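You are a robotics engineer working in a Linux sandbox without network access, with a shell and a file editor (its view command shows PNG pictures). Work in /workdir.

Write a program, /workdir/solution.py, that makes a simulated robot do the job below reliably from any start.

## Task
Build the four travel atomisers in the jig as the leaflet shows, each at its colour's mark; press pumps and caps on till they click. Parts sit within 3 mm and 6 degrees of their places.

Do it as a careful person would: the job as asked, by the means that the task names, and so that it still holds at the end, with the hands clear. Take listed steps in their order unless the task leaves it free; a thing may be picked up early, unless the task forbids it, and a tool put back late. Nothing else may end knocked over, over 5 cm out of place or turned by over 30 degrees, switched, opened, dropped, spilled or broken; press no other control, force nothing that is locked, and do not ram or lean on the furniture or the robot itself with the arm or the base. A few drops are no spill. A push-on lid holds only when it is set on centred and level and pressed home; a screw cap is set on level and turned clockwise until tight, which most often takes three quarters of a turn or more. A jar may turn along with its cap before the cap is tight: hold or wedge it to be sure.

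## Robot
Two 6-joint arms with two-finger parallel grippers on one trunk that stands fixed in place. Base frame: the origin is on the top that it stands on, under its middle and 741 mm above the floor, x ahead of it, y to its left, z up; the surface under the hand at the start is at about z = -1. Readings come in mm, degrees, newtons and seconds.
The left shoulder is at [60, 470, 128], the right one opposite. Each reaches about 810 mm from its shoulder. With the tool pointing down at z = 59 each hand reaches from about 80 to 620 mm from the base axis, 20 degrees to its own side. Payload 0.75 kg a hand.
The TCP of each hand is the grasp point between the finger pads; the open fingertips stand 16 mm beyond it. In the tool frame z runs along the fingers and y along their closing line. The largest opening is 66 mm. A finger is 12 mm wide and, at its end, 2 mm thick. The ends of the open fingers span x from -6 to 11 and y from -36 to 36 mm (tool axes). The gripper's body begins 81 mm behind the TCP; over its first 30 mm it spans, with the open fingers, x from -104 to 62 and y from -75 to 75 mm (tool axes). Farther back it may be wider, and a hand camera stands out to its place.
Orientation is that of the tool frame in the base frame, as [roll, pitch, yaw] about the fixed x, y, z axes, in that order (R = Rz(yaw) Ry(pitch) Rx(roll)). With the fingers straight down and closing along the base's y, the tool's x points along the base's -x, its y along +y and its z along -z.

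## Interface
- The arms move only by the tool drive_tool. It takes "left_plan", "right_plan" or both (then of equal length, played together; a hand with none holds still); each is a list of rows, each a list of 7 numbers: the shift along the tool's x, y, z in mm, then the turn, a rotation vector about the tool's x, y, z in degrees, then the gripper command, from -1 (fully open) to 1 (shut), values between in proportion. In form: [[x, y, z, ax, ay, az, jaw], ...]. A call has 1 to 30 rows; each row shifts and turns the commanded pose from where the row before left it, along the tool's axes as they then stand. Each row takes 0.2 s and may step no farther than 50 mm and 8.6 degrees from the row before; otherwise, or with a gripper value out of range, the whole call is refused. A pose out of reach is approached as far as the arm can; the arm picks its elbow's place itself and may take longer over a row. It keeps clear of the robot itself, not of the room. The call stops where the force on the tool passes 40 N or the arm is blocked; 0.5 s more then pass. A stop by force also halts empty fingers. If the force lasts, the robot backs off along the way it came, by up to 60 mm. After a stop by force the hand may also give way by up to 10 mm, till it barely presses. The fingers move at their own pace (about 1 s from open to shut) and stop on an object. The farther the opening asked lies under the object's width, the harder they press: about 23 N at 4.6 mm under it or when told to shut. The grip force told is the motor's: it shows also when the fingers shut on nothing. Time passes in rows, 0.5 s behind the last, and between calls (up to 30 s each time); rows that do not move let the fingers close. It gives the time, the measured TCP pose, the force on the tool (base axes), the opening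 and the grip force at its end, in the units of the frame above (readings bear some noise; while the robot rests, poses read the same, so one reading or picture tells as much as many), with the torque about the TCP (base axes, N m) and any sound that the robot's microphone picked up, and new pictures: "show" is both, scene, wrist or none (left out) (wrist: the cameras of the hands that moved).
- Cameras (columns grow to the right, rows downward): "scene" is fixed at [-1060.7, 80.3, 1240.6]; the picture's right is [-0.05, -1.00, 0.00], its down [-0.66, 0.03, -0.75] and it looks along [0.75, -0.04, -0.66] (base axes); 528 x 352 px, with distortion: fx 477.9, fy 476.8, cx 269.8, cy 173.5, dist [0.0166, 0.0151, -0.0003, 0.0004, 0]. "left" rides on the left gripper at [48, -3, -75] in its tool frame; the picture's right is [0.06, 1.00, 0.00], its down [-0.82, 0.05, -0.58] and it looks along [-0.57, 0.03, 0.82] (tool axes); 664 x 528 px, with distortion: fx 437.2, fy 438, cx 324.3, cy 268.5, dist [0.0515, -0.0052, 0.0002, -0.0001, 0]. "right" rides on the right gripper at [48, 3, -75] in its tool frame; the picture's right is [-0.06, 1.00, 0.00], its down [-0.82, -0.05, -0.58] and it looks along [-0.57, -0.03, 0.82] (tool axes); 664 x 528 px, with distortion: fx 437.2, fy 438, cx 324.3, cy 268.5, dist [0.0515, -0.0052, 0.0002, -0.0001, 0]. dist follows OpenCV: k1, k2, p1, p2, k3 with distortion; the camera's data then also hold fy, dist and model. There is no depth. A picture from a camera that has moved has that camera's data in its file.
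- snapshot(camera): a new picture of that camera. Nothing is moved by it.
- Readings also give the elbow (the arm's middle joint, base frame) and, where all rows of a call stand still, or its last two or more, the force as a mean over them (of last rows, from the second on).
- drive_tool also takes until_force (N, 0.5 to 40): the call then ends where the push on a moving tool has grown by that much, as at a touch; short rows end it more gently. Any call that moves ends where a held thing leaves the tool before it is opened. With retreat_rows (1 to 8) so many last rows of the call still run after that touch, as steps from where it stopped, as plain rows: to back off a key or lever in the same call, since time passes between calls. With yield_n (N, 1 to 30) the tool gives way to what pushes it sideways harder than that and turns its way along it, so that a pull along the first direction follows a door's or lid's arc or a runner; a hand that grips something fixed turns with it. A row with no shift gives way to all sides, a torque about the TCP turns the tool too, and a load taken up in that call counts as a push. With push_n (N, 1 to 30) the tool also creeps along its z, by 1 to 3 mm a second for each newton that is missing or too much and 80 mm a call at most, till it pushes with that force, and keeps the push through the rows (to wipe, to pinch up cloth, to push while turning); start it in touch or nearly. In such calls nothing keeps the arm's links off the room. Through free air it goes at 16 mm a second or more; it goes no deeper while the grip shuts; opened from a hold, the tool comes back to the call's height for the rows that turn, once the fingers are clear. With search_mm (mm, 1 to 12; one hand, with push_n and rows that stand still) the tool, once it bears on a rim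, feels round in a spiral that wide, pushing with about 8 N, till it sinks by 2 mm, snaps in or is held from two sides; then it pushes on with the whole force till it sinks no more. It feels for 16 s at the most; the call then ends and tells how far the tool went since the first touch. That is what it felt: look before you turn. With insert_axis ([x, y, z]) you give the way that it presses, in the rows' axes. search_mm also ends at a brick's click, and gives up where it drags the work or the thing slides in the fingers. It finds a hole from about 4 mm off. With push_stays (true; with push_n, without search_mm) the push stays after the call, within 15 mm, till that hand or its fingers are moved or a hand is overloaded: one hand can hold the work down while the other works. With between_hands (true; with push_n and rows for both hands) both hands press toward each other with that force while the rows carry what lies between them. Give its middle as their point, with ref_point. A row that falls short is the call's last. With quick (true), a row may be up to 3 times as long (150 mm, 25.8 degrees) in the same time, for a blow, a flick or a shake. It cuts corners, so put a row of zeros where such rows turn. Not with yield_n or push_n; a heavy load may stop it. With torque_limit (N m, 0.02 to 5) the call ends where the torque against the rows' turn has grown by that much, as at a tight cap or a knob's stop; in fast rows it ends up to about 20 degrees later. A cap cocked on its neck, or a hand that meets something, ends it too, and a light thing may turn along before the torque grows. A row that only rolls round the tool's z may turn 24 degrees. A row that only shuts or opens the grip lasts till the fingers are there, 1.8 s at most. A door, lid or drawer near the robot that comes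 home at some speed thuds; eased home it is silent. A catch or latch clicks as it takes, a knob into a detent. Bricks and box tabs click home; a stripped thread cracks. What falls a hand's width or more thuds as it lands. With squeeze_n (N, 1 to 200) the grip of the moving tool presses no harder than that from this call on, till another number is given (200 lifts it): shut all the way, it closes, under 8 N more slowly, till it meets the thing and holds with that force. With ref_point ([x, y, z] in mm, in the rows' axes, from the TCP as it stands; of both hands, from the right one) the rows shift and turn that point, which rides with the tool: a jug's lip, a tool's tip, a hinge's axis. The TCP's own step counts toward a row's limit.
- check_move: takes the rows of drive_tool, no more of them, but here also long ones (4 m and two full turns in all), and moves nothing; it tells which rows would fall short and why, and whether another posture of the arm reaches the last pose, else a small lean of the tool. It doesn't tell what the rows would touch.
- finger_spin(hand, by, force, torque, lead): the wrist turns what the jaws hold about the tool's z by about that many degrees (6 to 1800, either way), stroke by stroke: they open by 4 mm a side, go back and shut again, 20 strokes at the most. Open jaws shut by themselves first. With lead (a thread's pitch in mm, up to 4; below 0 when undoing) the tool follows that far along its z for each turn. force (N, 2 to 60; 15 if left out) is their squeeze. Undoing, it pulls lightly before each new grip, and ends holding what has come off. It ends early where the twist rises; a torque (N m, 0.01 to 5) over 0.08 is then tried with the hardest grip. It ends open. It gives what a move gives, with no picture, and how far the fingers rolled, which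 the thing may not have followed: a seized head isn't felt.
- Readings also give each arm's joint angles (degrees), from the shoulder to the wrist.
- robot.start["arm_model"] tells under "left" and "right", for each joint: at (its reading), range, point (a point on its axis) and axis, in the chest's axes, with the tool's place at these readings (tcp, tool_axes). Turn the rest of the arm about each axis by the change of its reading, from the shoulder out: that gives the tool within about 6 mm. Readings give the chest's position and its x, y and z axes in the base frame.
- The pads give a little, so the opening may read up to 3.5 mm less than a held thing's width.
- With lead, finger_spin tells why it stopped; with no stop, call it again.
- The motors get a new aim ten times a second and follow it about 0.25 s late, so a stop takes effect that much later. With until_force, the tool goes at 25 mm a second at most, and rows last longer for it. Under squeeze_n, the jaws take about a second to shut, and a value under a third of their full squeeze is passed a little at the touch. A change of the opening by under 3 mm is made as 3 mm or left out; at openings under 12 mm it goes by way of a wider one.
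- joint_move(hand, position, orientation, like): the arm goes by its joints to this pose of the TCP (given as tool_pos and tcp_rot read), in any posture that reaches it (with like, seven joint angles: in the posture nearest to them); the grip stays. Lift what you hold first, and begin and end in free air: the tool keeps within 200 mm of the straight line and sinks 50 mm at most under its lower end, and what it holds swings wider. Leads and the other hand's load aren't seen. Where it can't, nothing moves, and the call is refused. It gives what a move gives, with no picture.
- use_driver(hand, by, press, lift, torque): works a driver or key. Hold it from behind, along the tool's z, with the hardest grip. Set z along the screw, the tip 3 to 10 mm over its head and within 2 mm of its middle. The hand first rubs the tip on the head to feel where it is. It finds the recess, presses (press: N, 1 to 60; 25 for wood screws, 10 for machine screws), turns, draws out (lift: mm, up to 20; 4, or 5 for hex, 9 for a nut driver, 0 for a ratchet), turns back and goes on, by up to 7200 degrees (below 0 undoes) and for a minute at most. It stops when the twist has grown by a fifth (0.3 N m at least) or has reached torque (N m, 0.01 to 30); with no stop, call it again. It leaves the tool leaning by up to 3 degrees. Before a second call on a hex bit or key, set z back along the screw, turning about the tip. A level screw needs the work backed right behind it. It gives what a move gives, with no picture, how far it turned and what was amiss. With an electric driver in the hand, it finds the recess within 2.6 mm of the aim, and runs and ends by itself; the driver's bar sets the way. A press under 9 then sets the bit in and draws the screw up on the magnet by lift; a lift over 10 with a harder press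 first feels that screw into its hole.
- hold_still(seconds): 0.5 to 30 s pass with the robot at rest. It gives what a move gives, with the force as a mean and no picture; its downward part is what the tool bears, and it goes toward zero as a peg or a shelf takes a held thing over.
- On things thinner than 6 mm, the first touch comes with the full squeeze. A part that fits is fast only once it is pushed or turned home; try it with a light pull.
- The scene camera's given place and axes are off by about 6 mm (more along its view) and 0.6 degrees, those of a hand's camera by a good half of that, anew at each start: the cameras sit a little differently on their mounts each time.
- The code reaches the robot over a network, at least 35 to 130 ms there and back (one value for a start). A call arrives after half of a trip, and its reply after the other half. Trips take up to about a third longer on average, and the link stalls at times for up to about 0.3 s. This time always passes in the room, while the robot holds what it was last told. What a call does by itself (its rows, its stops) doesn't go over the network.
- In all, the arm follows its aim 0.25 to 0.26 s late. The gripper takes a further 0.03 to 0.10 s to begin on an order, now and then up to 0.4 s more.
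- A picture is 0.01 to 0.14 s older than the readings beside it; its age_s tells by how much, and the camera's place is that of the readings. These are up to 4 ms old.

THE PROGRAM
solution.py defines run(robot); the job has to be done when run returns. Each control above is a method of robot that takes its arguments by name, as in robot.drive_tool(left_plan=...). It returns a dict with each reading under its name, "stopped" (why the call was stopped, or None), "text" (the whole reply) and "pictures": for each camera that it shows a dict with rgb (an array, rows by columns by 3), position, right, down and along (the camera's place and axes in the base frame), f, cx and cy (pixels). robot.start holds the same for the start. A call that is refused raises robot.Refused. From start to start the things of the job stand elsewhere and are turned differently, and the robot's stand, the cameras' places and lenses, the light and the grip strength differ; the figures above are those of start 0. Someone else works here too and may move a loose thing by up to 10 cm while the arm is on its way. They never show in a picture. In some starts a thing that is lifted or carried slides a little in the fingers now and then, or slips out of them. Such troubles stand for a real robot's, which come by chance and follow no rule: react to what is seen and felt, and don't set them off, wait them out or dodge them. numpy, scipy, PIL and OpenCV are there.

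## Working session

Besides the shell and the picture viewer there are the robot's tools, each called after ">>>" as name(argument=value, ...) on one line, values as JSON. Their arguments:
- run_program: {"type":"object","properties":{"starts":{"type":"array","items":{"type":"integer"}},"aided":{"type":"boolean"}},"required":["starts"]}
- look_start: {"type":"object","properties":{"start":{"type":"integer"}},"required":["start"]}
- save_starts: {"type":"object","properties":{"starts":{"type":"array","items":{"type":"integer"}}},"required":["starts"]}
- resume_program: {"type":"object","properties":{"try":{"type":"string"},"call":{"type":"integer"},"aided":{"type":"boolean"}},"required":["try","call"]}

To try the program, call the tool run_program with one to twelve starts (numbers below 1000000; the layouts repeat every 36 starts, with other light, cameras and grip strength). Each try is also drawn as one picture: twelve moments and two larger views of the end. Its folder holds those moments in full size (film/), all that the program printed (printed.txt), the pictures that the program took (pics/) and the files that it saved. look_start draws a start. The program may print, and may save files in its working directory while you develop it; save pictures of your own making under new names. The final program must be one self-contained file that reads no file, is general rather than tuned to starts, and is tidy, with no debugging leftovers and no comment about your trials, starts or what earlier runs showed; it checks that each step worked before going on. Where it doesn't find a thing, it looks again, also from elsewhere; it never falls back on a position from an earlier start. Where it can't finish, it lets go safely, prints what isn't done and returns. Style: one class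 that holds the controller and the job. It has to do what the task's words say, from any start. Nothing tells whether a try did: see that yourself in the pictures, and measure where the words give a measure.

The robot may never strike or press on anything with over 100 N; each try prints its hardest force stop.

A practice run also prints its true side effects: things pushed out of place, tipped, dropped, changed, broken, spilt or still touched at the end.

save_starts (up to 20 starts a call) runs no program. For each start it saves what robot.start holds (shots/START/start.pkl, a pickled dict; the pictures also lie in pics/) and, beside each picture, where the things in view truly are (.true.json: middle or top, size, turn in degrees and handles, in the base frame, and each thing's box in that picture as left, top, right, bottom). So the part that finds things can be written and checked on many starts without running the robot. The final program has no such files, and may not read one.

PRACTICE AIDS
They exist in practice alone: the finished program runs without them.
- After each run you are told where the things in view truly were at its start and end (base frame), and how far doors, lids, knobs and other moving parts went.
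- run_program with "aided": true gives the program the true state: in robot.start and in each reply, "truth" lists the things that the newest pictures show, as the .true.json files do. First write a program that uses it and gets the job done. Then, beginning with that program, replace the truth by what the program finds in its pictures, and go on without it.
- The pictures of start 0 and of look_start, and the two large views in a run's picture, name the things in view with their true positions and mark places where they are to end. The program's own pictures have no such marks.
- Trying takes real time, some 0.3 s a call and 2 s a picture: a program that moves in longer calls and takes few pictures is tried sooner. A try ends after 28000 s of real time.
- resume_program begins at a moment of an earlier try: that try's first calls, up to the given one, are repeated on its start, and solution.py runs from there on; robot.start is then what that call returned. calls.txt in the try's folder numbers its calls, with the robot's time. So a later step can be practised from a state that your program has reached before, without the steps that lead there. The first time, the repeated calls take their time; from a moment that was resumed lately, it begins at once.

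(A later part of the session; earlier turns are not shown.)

```bash
cd /workdir && wc -l dev/*.py && ls runs
```

```text
   42 dev/dims.py
  130 dev/exp.py
   66 dev/jigfit.py
  621 dev/job.py
   27 dev/kin.py
   29 dev/kin2.py
   31 dev/kin3.py
   26 dev/lay.py
   54 dev/lib.py
   12 dev/m.py
   17 dev/mont.py
   24 dev/off.py
   19 dev/stiff.py
   21 dev/t1.py
   19 dev/v.py
   21 dev/vis.py
 1159 total
003_start1
004_start0
005_start0
006_start1
006_start10
006_start11
006_start16
006_start2
006_start20
006_start3
006_start4
006_start5
006_start7
006_start8
006_start9
007_start0
008_start0
009_start0
010_start0
011_start0
012_start0
013_start0
014_start0
014_start36
014_start72
015_start0
015_start36
015_start72
016_start0
016_start36
016_start72
017_start0
017_start36
017_start72
018_start0
```

```bash
cd /workdir && cat dev/job.py
```

```text
"""Builds four travel atomisers in their jig: shells, vials, pumps, caps.

Lengths are in mm, angles in degrees, poses are 4x4 matrices in the base frame.
"""
from types import SimpleNamespace as Record

import cv2
import numpy as np
from numpy.linalg import inv, norm
from scipy.spatial.transform import Rotation

# ------------------------------------------------------------------ geometry


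def shift(x=0.0, y=0.0, z=0.0):
    pose = np.eye(4)
    pose[:3, 3] = x, y, z
    return pose


def turn(x=0.0, y=0.0, z=0.0):
    pose = np.eye(4)
    pose[:3, :3] = cv2.Rodrigues(np.radians([x, y, z], dtype=float))[0]
    return pose


def to_pose(vector):
    pose = turn(*vector[3:])
    pose[:3, 3] = vector[:3]
    return pose


def to_vector(pose):
    return np.concatenate([pose[:3, 3], np.degrees(cv2.Rodrigues(pose[:3, :3])[0].ravel())])


def apply(pose, points):
    return np.asarray(points, float) @ pose[:3, :3].T + pose[:3, 3]


def unit(vectors):
    return vectors / np.maximum(norm(vectors, axis=-1, keepdims=True), 1e-12)


def bearing(vector):
    return np.degrees(np.arctan2(vector[1], vector[0]))


def grid(*axes):
    return np.stack(np.meshgrid(*axes, indexing="ij"), -1).reshape(-1, len(axes)).astype(float)


def blend(start, end, share):
    step = to_vector(inv(start) @ end)
    return start @ to_pose(step * share)


def box(pose, half):
    return Record(inverse=inv(pose), half=np.array(half, float), round=False)


def cylinder(pose, low, high, radius):
    return Record(inverse=inv(pose @ shift(z=(low + high) / 2)),
                  half=np.array([radius, radius, (high - low) / 2]), round=True)


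def distance_to(solid, points):
    """Signed distance of points from a box or cylinder."""
    local = np.abs(apply(solid.inverse, points))
    if solid.round:
        local = np.stack([np.hypot(local[..., 0], local[..., 1]), local[..., 2]], -1)
    excess = local - solid.half[-local.shape[-1]:]
    return norm(np.maximum(excess, 0), axis=-1) + np.minimum(excess.max(-1), 0)


def hidden_by(solid, eye, points, margin=0.0):
    """Which points the solid, grown by the margin, hides from the eye."""
    start, half = apply(solid.inverse, eye), solid.half + margin
    ray = apply(solid.inverse, points) - start + 1e-9
    a, b = (-half - start) / ray, (half - start) / ray
    enter, leave = np.minimum(a, b).max(-1), np.maximum(a, b).min(-1)
    if solid.round:
        square = (ray[..., :2] ** 2).sum(-1)
        nearest = -(ray[..., :2] @ start[:2]) / square
        spread = nearest ** 2 - (start[:2] @ start[:2] - half[0] ** 2) / square
        spread = np.sqrt(np.maximum(spread, 0))
        enter, leave = np.maximum(enter, nearest - spread), np.minimum(leave, nearest + spread)
    return np.maximum(enter, 0) < np.minimum(leave, 1)


# ----------------------------------------------------------------- the robot

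SIDE = {"left": -1, "right": 1}
OTHER = {"left": "right", "right": "left"}
UPPER_ARM, FOREARM, HAND_LENGTH = (59.55, 300.0), 300.0, 199.7
JOINT_LOW = np.array([-150, -100, 24, -110, 18, -171])
JOINT_HIGH = np.array([150, 66, 172, 110, 122, 171])
PAD_X, FINGERTIP, FULL_OPENING = 2.5, 16.0, 66.0
DOWN = turn(y=180)


def shoulder(hand):
    return np.array([60.0, -470.0 * SIDE[hand], 128.0])


def arm_frames(hand, joints):
    """The poses of the elbow and of the tool."""
    side = SIDE[hand]
    elbow = (shift(*shoulder(hand)) @ turn(z=side * joints[0]) @ turn(y=joints[1])
             @ shift(UPPER_ARM[0], 0, UPPER_ARM[1]) @ turn(y=joints[2]))
    tool = (elbow @ shift(z=FOREARM) @ turn(z=side * joints[3]) @ turn(y=joints[4])
            @ turn(z=side * joints[5]) @ shift(z=HAND_LENGTH))
    return elbow, tool


def forward(hand, joints):
    return arm_frames(hand, joints)[1]


def inverse(hand, tool):
    """Elbow-up joint angles for a tool pose; a stretched arm where it is out of reach."""
    side = SIDE[hand]
    wrist = apply(tool, [0, 0, -HAND_LENGTH]) - shoulder(hand)
    upper, span, crank = norm(UPPER_ARM), norm(wrist), bearing(UPPER_ARM[::-1])
    bend, rise = np.degrees(np.arccos(np.clip([
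        (span ** 2 - upper ** 2 - FOREARM ** 2) / (2 * upper * FOREARM),
        (span ** 2 + upper ** 2 - FOREARM ** 2) / (2 * upper * span)], -1, 1)))
    lift = bearing([wrist[2], norm(wrist[:2])]) - rise - crank
    rest = (turn(z=bearing(wrist)) @ turn(y=lift + bend + crank)).T @ tool
    return np.array([side * bearing(wrist), lift, bend + crank, side * bearing(rest[:2, 2]),
                     np.degrees(np.arccos(np.clip(rest[2, 2], -1, 1))),
                     side * bearing([-rest[2, 0], rest[2, 1]])])


def gravity_load(joints):
    """Roughly the torque of the arm's own weight on each joint, N m."""
    lift, fore, roll, pitch = np.radians([joints[1], joints[1] + joints[2], joints[3], joints[4]])
    hand = 0.7 * (np.sin(fore) * np.cos(pitch) + np.cos(fore) * np.sin(pitch) * np.cos(roll))
    elbow = 3.55 * np.sin(fore) + hand
    return np.array([0, 6.3 * np.sin(lift + 0.2) + elbow, elbow,
                     -0.7 * np.sin(fore) * np.sin(pitch) * np.sin(roll),
                     0.7 * (np.cos(fore) * np.sin(pitch) + np.sin(fore) * np.cos(pitch) * np.cos(roll)), 0])


def sag(joints):
    """How far the soft joints rest from their command under the arm's weight."""
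    return np.array([0, 0.28, 0, 0, -0.08, 0]) + np.array([0, 0.15, 0.115, 0.9, 0.57, 0]) * gravity_load(joints)


def friction(joints):
    """How far a moving joint trails its command."""
    load = np.abs(gravity_load(joints))
    return np.array([0.18, 0.57, 0.14, 0.17, 0.27, 0.17]) + np.array([0, 0.085, 0.1, 0, 0, 0]) * load


def camera_mount(hand):
    return shift(48.2, 2.6 * SIDE[hand], -74.9) @ turn(z=3.4 * SIDE[hand]) @ turn(y=-35.1) @ turn(z=90)


# ------------------------------------------------------------------ the work

COLOURS = ("pink", "gold", "teal", "purple")
HUES = {"pink": 340, "gold": 42, "teal": 177, "purple": 272}
HOLE_Y = np.array([81.0, 27.0, -27.0, -81.0])
HOLE_RADIUS, HOLE_DEPTH, JIG_HEIGHT = 13.8, 15.0, 21.0
MARK_X, MARK_Z, MARK_HALF = -21.0, 1.1, (4.0, 15.0)
JIG_X, JIG_HALF = -2.0, (26.0, 112.0, 10.0)


def rectangle(x, y, z, half, spacing):
    """Points round a level rectangle and their outward normals."""
    points, normals = [], []
    for axis in (0, 1):
        count = max(3, int(2 * half[1 - axis] / spacing))
        along = np.linspace(-1, 1, count) * (half[1 - axis] - 1.5)
        for sign in (-1, 1):
            normal = sign * np.eye(3)[axis]
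            points.append([x, y, z] + normal * half[axis] + np.outer(along, np.eye(3)[1 - axis]))
            normals.append(np.tile(normal, (count, 1)))
    return np.vstack(points), np.vstack(normals)


def ring(count):
    angle = np.arange(count) * 2 * np.pi / count
    return np.stack([np.cos(angle), np.sin(angle), 0 * angle], -1)


def jig_edges(eye):
    """The jig's clean edges as seen from the eye: points and directions to their brighter side."""
    points, normals = [], []
    for y in HOLE_Y:
        mark, outward = rectangle(MARK_X, y, MARK_Z, MARK_HALF, 2.5)
        points.append(mark)
        normals.append(-outward)
    for edge, outward in [([0, y, 0] + HOLE_RADIUS * ring(36), ring(36)) for y in HOLE_Y] + [
            rectangle(JIG_X, 0, 0, JIG_HALF, 4)]:
        far_side = (unit(eye - edge) * outward).sum(1) < -0.08
        points.append(edge[far_side])
        normals.append(outward[far_side])
    return np.vstack(points), np.vstack(normals)


def turned_shape(sections, rims):
    """A part made of cylinders (low, high, radius) along z, with sharp rims (height, radius)."""
    circles = [(ring(int(3.2 * radius) + 4), height, radius) for height, radius in rims]
    return Record(sections=sections, length=sections[-1][1], radius=max(section[2] for section in sections),
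                  solids=[cylinder(np.eye(4), *section) for section in sections],
                  points=np.vstack([radius * circle + [0, 0, height] for circle, height, radius in circles]),
                  tangents=np.vstack([np.cross([0, 0, 1], circle) for circle, _, _ in circles]))


def block_shape(length, width, height):
    half = np.array([length, width, height]) / 2
    points, tangents = [], []
    for axis in range(3):
        edges = grid(*[np.arange(2 - size, size - 1, 4) if each == axis else [-size, size]
                       for each, size in enumerate(half)])
        points.append(edges + [0, 0, half[2]])
        tangents.append(np.tile(np.eye(3)[axis], (len(edges), 1)))
    return Record(sections=[], length=height, solids=[box(shift(z=half[2]), half)],
                  points=np.vstack(points), tangents=np.vstack(tangents))


def outline(shape, eye):
    """The edges and contours of a shape that show from the eye: points and tangents."""
    points, tangents = [shape.points], [shape.tangents]
    for low, high, radius in shape.sections:
        if norm(eye[:2]) > 1.5 * radius:
            heights = np.arange(low + 1.5, high - 1, 2.0 / max(norm(unit(eye)[:2]), 0.2))
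            for side in (-1, 1):
                angle = np.radians(bearing(eye)) + side * np.arccos(radius / norm(eye[:2]))
                points.append(grid([radius * np.cos(angle)], [radius * np.sin(angle)], heights))
                tangents.append(grid([0], [0], np.ones(len(heights))))
    points, tangents = np.vstack(points), np.vstack(tangents)
    shown = ~np.any([hidden_by(solid, eye, points + 0.5 * unit(eye - points), -0.35) for solid in shape.solids], 0)
    return points[shown], tangents[shown]


SHAPES = {
    "shell": turned_shape([(0.6, 49.8, 12.88), (49.8, 57, 10.75)],
                          [(0.8, 12.88), (49.6, 12.88), (50, 10.75), (57.4, 10.6), (56.9, 9)]),
    "vial": turned_shape([(0, 61, 8.47), (61, 69.5, 6.15)],
                         [(0.8, 8.4), (54.4, 8.65), (59.4, 8.7), (62.5, 6.25), (70, 6.2), (69.4, 3.9)]),
    "pump": turned_shape([(0, 54, 1.2), (54, 63.5, 9.05), (63.5, 77.6, 5.4)],
                         [(54, 8.9), (64.1, 8.25), (64.4, 5.42), (77.5, 5.4)]),
    "cap": turned_shape([(0, 44, 13)], [(0, 13), (0, 11.5), (43.5, 13)]),
    "vial rack": block_shape(190, 48, 28),
    "pump rack": block_shape(190, 52, 60),
}


def sample(image, pixels):
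    shape = pixels.shape[:-1]
    pixels = np.clip(pixels, -9, 9999).astype(np.float32).reshape(-1, shape[-1], 2)
    return cv2.remap(image, pixels, None, cv2.INTER_LINEAR).reshape(shape + image.shape[2:])


class AtomiserBuilder:
    """The controller of both arms and the job."""

    def __init__(self, robot):
        self.robot = robot
        self.reading = robot.start
        self.sent = {hand: self.read_pose(hand) for hand in SIDE}
        self.jaw = {hand: -1.0 for hand in SIDE}
        self.errors = {hand: np.zeros(18) for hand in SIDE}
        self.drift = {hand: np.zeros(6) for hand in SIDE}
        self.white = {}
        self.jig = None
        self.jig_sightings = []
        self.table = -5.0

    # ---------------------------------------------------------- kinematics

    def read_pose(self, hand):
        pose = shift(*self.reading[hand + "_tool_pos"])
        pose[:3, :3] = Rotation.from_euler("xyz", self.reading[hand + "_tcp_rot"], degrees=True).as_matrix()
        return pose

    def joints(self, hand):
        return inverse(hand, self.read_pose(hand))

    def opening(self, hand):
        return self.reading[hand + "_grip_width"]

    def tool(self, hand, joints=None):
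        """Where the tool truly is at these joint readings."""
        joints = self.joints(hand) if joints is None else joints
        errors = self.errors[hand]
        return forward(hand, joints + errors[:6] + errors[6:12] * gravity_load(joints))

    def joints_for(self, hand, tool):
        """The joint readings at which the tool truly has this pose."""
        joints, errors = inverse(hand, tool), self.errors[hand]
        return joints - errors[:6] - errors[6:12] * gravity_load(joints - errors[:6])

    def mount(self, hand):
        return camera_mount(hand) @ to_pose(self.errors[hand][12:])

    def camera(self, view):
        return self.tool(view.hand, view.joints) @ self.mount(view.hand)

    # -------------------------------------------------------------- motion

    def drive(self, hand, poses, **options):
        """Sends commanded poses as rows; tells whether they ran without a stop."""
        for first in range(0, len(poses), 30):
            rows = []
            for pose in poses[first:first + 30]:
                rows.append([*to_vector(inv(self.sent[hand]) @ pose).tolist(), float(self.jaw[hand])])
                self.sent[hand] = pose
            self.reading = self.robot.drive_tool(**{hand + "_plan": rows}, **options)
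            if self.reading["stopped"]:
                return False
        return True

    def drive_joints(self, hand, waypoints, step=35.0, rest=0):
        """Moves the command through joint angles, no more than step mm a row."""
        poses, start = [], inverse(hand, self.sent[hand])
        for end in waypoints:
            count = 1
            while True:
                path = [forward(hand, joints) for joints in np.linspace(start, end, count + 1)]
                steps = np.array([to_vector(inv(a) @ b) for a, b in zip(path, path[1:])])
                excess = max(norm(steps[:, :3], axis=1).max() / step, norm(steps[:, 3:], axis=1).max() / 8.3)
                if excess <= 1:
                    break
                count = max(count + 1, int(count * excess))
            poses += path[1:]
            start = end
        return self.drive(hand, poses + poses[-1:] * rest)

    def synchronise(self, hand):
        """Makes the robot's commanded pose a known one, where the arm now rests."""
        pose = forward(hand, self.neutral(hand, self.joints(hand)))
        self.reading = self.robot.joint_move(
            hand=hand, position=pose[:3, 3].tolist(),
            orientation=Rotation.from_matrix(pose[:3, :3]).as_euler("xyz", degrees=True).tolist(),
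            like=list(self.reading[hand + "_joint angles"]))
        self.sent[hand] = pose

    def neutral(self, hand, joints):
        """The command that just bears the arm's weight at these joint angles."""
        return joints - sag(joints) - self.drift[hand]

    def lead(self, hand, start, end, share=1.0):
        """The command that brings the joints from start to end against their friction."""
        return self.neutral(hand, end) + share * friction(end) * np.clip((end - start) / 0.04, -1, 1)

    def glide(self, hand, tool, step=10.0, rest=0):
        """Moves the tool along a straight line."""
        start = self.tool(hand)
        change = to_vector(inv(start) @ tool)
        count = int(max(norm(change[:3]) / step, norm(change[3:]) / 6)) + 1
        path = [self.joints_for(hand, blend(start, tool, share)) for share in np.linspace(0, 1, count + 1)]
        return self.drive_joints(hand, [self.lead(hand, a, b, 0.85) for a, b in zip(path, path[1:])], 45, rest)

    def set_jaws(self, hand, opening, **options):
< truncated lines 359-373 >
... np.zeros(5)), float))
        raw = np.asarray(picture["rgb"])
        view.free = self.finger_mask(view, raw.shape[:2])
        if hand not in self.white:
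            pixels = raw[view.free > 0][::7].astype(float) + 1
            pixels = pixels[(pixels.max(1) < 250) & (pixels.min(1) > 50)]
            self.white[hand] = np.median(pixels / pixels.mean(1, keepdims=True), 0)
        view.rgb = cv2.transform(raw, np.diag(self.white[hand].min() / self.white[hand]))
        return view

    def finger_mask(self, view, shape):
        """255 where the fingers leave the picture free."""
        mask = np.full(shape, 255, np.uint8)
        calibrated = any(seen.view.hand == view.hand for seen in self.jig_sightings)
        margin = 1.2 if calibrated else 5.0
        blade = np.vstack([grid([-3 - margin, 8 + margin], [-margin, 2 + margin], [16.5 + margin]),
                           grid([-22 - margin, 24 + margin], [4.5 - margin, 24 + margin], [-48])])
        root = grid([-22 - margin, 25.5 + margin], [4.5 - margin, 26], [-48, -60])
        for side in (-1, 1):
            for corners in (blade, root):
                corners = (corners + [0, view.opening / 2, 0]) * [1, side, 1]
                pixels = self.project(view, apply(inv(self.mount(view.hand)), corners))
                cv2.fillConvexPoly(mask, cv2.convexHull(np.clip(pixels, -9999, 9999).astype(np.int32)), 0)
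        mask[:2] = mask[-2:] = mask[:, :2] = mask[:, -2:] = 0
        return mask

    @staticmethod
    def project(view, points):
        """Pixels of points given in the camera's frame."""
        flat = points[..., :2] / np.maximum(points[..., 2:], 1.0)
        square = np.minimum((flat ** 2).sum(-1, keepdims=True), 1.2)
        return flat * (1 + view.distortion[0] * square + view.distortion[1] * square ** 2) * view.focal + view.centre

    def on_plane(self, view, pixels, height):
        """Where the rays of these pixels meet a level plane."""
        bent = (np.asarray(pixels, float) - view.centre) / view.focal
        flat = bent
        for _ in range(3):
            square = (flat ** 2).sum(-1, keepdims=True)
            flat = bent / (1 + view.distortion[0] * square + view.distortion[1] * square ** 2)
        camera = self.camera(view)
        rays = np.concatenate([flat, np.ones_like(square)], -1) @ camera[:3, :3].T
        return camera[:3, 3] + rays * (height - camera[2, 3]) / np.minimum(rays[..., 2:], -0.05)

    @staticmethod
    def colour_mask(view, colour, saturation=0.3):
        """1 where the picture has the colour, fading to 0."""
        rgb = cv2.GaussianBlur(view.rgb.astype(np.float32), (0, 0), 0.9)
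        hue, strength, value = cv2.split(cv2.cvtColor(rgb, cv2.COLOR_RGB2HSV))
        off = np.abs((hue - HUES[colour] + 180) % 360 - 180)
        return (np.clip((32 - off) / 8, 0, 1) * np.clip((strength - saturation) / 0.1 + 0.5, 0, 1)
                * np.clip((strength * value - 6) / 6, 0, 1))

    def match_edges(self, view, image, seen_from, points, tangents, reach, signed):
        """Seeks the picture's edge across each model point: its pixel, normal and strength."""
        pixels = self.project(view, apply(seen_from, points))
        along = unit(self.project(view, apply(seen_from, points + 0.1 * tangents)) - pixels)
        normals = np.stack([along[:, 1], -along[:, 0]], -1)
        offsets = np.arange(-reach - 1.5, reach + 1.6, 0.5)
        line = pixels[:, None] + offsets[:, None] * normals[:, None]
        profile = sample(image, line)
        slope = profile[:, 4:] - profile[:, :-4]
        slope = slope if signed else norm(slope, axis=-1)
        offsets = offsets[3:-3]
        before, peak, after = slope[:, :-2], slope[:, 1:-1], slope[:, 2:]
        merit = np.where((peak >= before) & (peak > after), peak, 0) / (1 + (offsets / reach) ** 2)
        best = np.arange(len(points)), merit.argmax(1)
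        bend = np.minimum(before[best] - 2 * peak[best] + after[best], -1e-6)
        found = offsets[best[1]] + np.clip(0.25 * (before[best] - after[best]) / bend, -0.5, 0.5)
        strength = merit[best] * (sample(view.free, line).min(1) == 255)
        return pixels + found[:, None] * normals, normals, strength

    def edge_equations(self, view, seen_from, points, pixels, normals):
        """Misfit of model points across their edges, and its slope by the model's own shift and turn."""
        local = apply(seen_from, points)
        misfit = ((self.project(view, local) - pixels) * normals).sum(1)
        pull = np.column_stack([normals, -(normals * local[:, :2]).sum(1) / local[:, 2]])
        pull = (pull * view.focal[0] / local[:, 2:]) @ seen_from[:3, :3]
        return misfit, np.hstack([pull, np.radians(np.cross(points, pull))])

    def fit(self, shape, pose, views, pivot, doubt, screens=(), held=False):
        """Fits a shape's pose to pictures; returns it and the share of its outline that agrees.

        doubt bounds the shift and turn along the pivot's axes. With held, poses are in the tool's frame.
        """
        doubt = np.array(doubt, float) + 0.01
        offset = inv(pivot) @ pose
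        cameras = [self.mount(view.hand) if held else self.camera(view) for view in views]
        images = [cv2.GaussianBlur(view.rgb.astype(np.float32), (0, 0), 0.8) for view in views]

        def shown(view, camera, change):
            now = pivot @ to_pose(change) @ offset
            points, tangents = outline(shape, (inv(now) @ camera)[:3, 3])
            clear = sample(view.free, self.project(view, apply(inv(camera) @ now, points))) == 255
            for solid in screens:
                clear &= ~hidden_by(solid, camera[:3, 3], apply(now, points), -0.3)
            return apply(offset, points[clear]), tangents[clear] @ offset[:3, :3].T

        def refine(change):
            prior, agreeing = np.diag((2 / doubt) ** 2), []
            for reach in (7, 5, 3, 2, 2):
                matches = []
                for view, camera, image in zip(views, cameras, images):
                    points, tangents = shown(view, camera, change)
                    if len(points) > 12:
                        seen_from = inv(camera) @ pivot
                        matches.append((view, seen_from, points, *self.match_edges(
                            view, image, seen_from @ to_pose(change), points, tangents, reach, False)))
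                if not matches:
                    return pose, 0.0
                for _ in range(2):
                    information, pull, agreeing = prior, prior @ change, []
                    for view, seen_from, points, pixels, across, strength in matches:
                        misfit, slope = self.edge_equations(view, seen_from @ to_pose(change), points, pixels, across)
                        weight = np.clip((strength - 4) / 16, 0, 1) / (1 + (3 * misfit / reach) ** 2)
                        information = information + slope.T * weight @ slope
                        pull = pull + slope.T @ (weight * misfit)
                        agreeing.append((strength > 7) & (np.abs(misfit) < 1.2))
                    change = change - np.linalg.solve(information, pull)
            return pivot @ to_pose(change) @ offset, np.concatenate(agreeing).mean()

        points, tangents = shown(views[-1], cameras[-1], np.zeros(6))
        starts = self.likely_changes(views[-1], inv(cameras[-1]) @ pivot, points, tangents, doubt)
        return max((refine(change) for change in starts), key=lambda result: result[1])

    def likely_changes(self, view, seen_from, points, tangents, doubt):
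        """Tries a grid of shifts and turns of an outline; gives the few that meet the most contrast."""
        if len(points) < 12:
            return [np.zeros(6)]
        points, tangents = points[::len(points) // 90 + 1], tangents[::len(points) // 90 + 1]
        pixels = self.project(view, apply(seen_from, points))
        across = unit(self.project(view, apply(seen_from, points + 0.1 * tangents)) - pixels)[:, ::-1] * [1, -1]
        rate = np.sqrt((self.edge_equations(view, seen_from, points, pixels, across)[1] ** 2).mean(0)) + 1e-6
        step = 2.0
        while np.prod(2 * np.floor(doubt * rate / step) + 1) > 3000:
            step *= 1.15
        changes = grid(*[np.arange(-count, count + 1) for count in np.floor(doubt * rate / step)]) * step / rate
        turns = Rotation.from_rotvec(changes[:, 3:], degrees=True).as_matrix()
        pixels = self.project(view, apply(seen_from, points @ turns.transpose(0, 2, 1) + changes[:, None, :3]))
        image = cv2.GaussianBlur(view.rgb.astype(np.float32), (0, 0), 1.0)
        contrast = norm(sample(image, pixels + step * across) - sample(image, pixels - step * across), axis=-1)
        scores = np.where(sample(view.free, pixels) == 255, contrast / (contrast + 25), 0.3).mean(1)
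        likely = []
        while len(likely) < 3 and scores.max() > 0:
            likely.append(changes[scores.argmax()])
            scores[norm(pixels - pixels[scores.argmax()], axis=-1).mean(1) < 2.5 * step] = 0
        return likely

    # ------------------------------------------------- jig and calibration

    def jig_contrast(self, view, pose, moves):
        """How well the picture shows the jig's edges for each shift of this pose."""
        seen_from = inv(self.camera(view)) @ pose
        points, normals = jig_edges(inv(seen_from)[:3, 3])
        weight = np.where(points[::2, 2] > 0, 1.0, 0.4)
        light = np.log(cv2.GaussianBlur(view.rgb.max(2).astype(np.float32), (0, 0), 1.2) + 10)
        bright, dark = (self.project(view, apply(seen_from, (points + side * normals)[::2] + moves[:, None]))
                        for side in (1.8, -1.8))
        free = np.minimum(sample(view.free, bright), sample(view.free, dark)) == 255
        return (np.clip(sample(light, bright) - sample(light, dark), -0.3, 0.3) * free) @ weight / (0.3 * weight.sum())

    def spot_jig(self, view):
        """The best guess at the jig in this picture, starting from any of its marks: (score, pose)."""
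        best = 0.0, None
        moves = grid([-2, 0, 2], [-2, 0, 2], [0])
        for colour in COLOURS:
            mask = (self.colour_mask(view, colour, 0.18) > 0.5) & (view.free > 0)
            for contour in cv2.findContours(mask.astype(np.uint8), cv2.RETR_EXTERNAL, cv2.CHAIN_APPROX_SIMPLE)[0]:
                if cv2.contourArea(contour) < 60:
                    continue
                for height in self.table + np.array([8, 20, 32]):
                    flat = self.on_plane(view, contour[:, 0], height)[:, :2].astype(np.float32)
                    middle, size, angle = cv2.minAreaRect(flat)
                    if not (24 < max(size) < 38 and 4 < min(size) < 13):
                        continue
                    angle += 90 * (size[0] > size[1])
                    for yaw, y in grid(angle + np.array([-2, 0, 2, 178, 180, 182]), HOLE_Y):
                        pose = shift(*middle, height) @ turn(z=yaw) @ shift(-MARK_X, -y)
                        scores = self.jig_contrast(view, pose, moves)
                        if scores.max() > best[0]:
                            best = scores.max(), pose @ shift(*moves[scores.argmax()])
        return best

    def sight_jig(self, view, doubt, screens=()):
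        """Measures the jig's pose in a picture, up to doubt mm from where it is expected, and keeps it."""
        pose = self.jig
        if doubt > 3:
            span = np.arange(-doubt, doubt + 1, 2.0)
            moves = grid(span, span, np.linspace(-0.5, 0.5, 5) * doubt)
            pose = pose @ shift(*moves[self.jig_contrast(view, pose, moves).argmax()])
        start = inv(self.camera(view)) @ pose
        points, normals = jig_edges(inv(start)[:3, 3])
        clear = sample(view.free, self.project(view, apply(start, points))) == 255
        for solid in screens:
            clear &= ~hidden_by(solid, self.camera(view)[:3, 3], apply(pose, points))
        if clear.sum() < 50:
            return False
        points, tangents = points[clear], np.cross(normals[clear], [0, 0, 1])
        light = cv2.GaussianBlur(view.rgb.max(2).astype(np.float32), (0, 0), 0.7)
        prior, change = np.diag(np.array([1, 1, 1, 4, 4, 4]) / doubt) ** 2, np.zeros(6)
        for reach in (8, 6, 4, 3, 2, 2) if doubt > 3 else (5, 3, 2, 2):
            pixels, across, strength = self.match_edges(
                view, light, start @ to_pose(change), points, tangents, reach, True)
            for _ in range(3):
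                misfit, slope = self.edge_equations(view, start @ to_pose(change), points, pixels, across)
                weight = (strength > 4) / (1 + (4 * misfit / reach) ** 2)
                information = slope.T * weight @ slope
                change -= np.linalg.solve(information + prior, slope.T @ (weight * misfit) + prior @ change)
        agreeing = (strength > 4) & (np.abs(misfit) < 1)
        if agreeing.sum() < 45 or agreeing.mean() < 0.55:
            return False
        spread = inv(information + 1e-3 * np.eye(6)) + np.diag([0.2, 0.2, 0.3, 0.1, 0.4, 0.06]) ** 2
        self.jig_sightings.append(Record(view=Record(hand=view.hand, joints=view.joints),
                                         seen=start @ to_pose(change), weight=np.linalg.cholesky(inv(spread)).T))
        return True

    def calibrate(self, rounds=3):
        """Fits the jig's place and the arms' joint offsets, give and camera mounts to all sightings."""
        usual = [0.6, 0.8, 0.8, 2, 2, 2, 0.01, 0.05, 0.1, 0.4, 0.4, 0.01, 2.5, 2.5, 3.5, 0.4, 0.4, 0.4]
        usual = np.array([1e3] * 4 + usual * 2)
        columns = {"left": np.arange(4, 22), "right": np.arange(22, 40)}

        def adopt(values):
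            self.jig = shift(*values[:3]) @ turn(z=values[3])
            self.table = values[2] - JIG_HEIGHT
            self.errors = {hand: values[columns[hand]] for hand in SIDE}

        def misfit(seen):
            return seen.weight @ to_vector(inv(self.camera(seen.view) @ seen.seen) @ self.jig)

        values = np.concatenate([self.jig[:3, 3], [bearing(self.jig[:, 0])], self.errors["left"], self.errors["right"]])
        for _ in range(rounds):
            information, pull = np.diag(usual ** -2.0), values / usual ** 2
            for seen in self.jig_sightings:
                adopt(values)
                now = misfit(seen)
                if rounds > 3 or not hasattr(seen, "slope"):
                    seen.slope = np.zeros((6, len(values)))
                    for column in [0, 1, 2, 3, *columns[seen.view.hand]]:
                        adopt(values + 0.05 * (np.arange(len(values)) == column))
                        seen.slope[:, column] = (misfit(seen) - now) / 0.05
                    seen.trust = 1.0
                else:
                    seen.trust = 1 / (1 + now @ now / 40)
                seen.misfit = now
                information += seen.trust * seen.slope.T @ seen.slope
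                pull += seen.trust * seen.slope.T @ now
            values = values - np.linalg.solve(information, pull)
        adopt(values)
```

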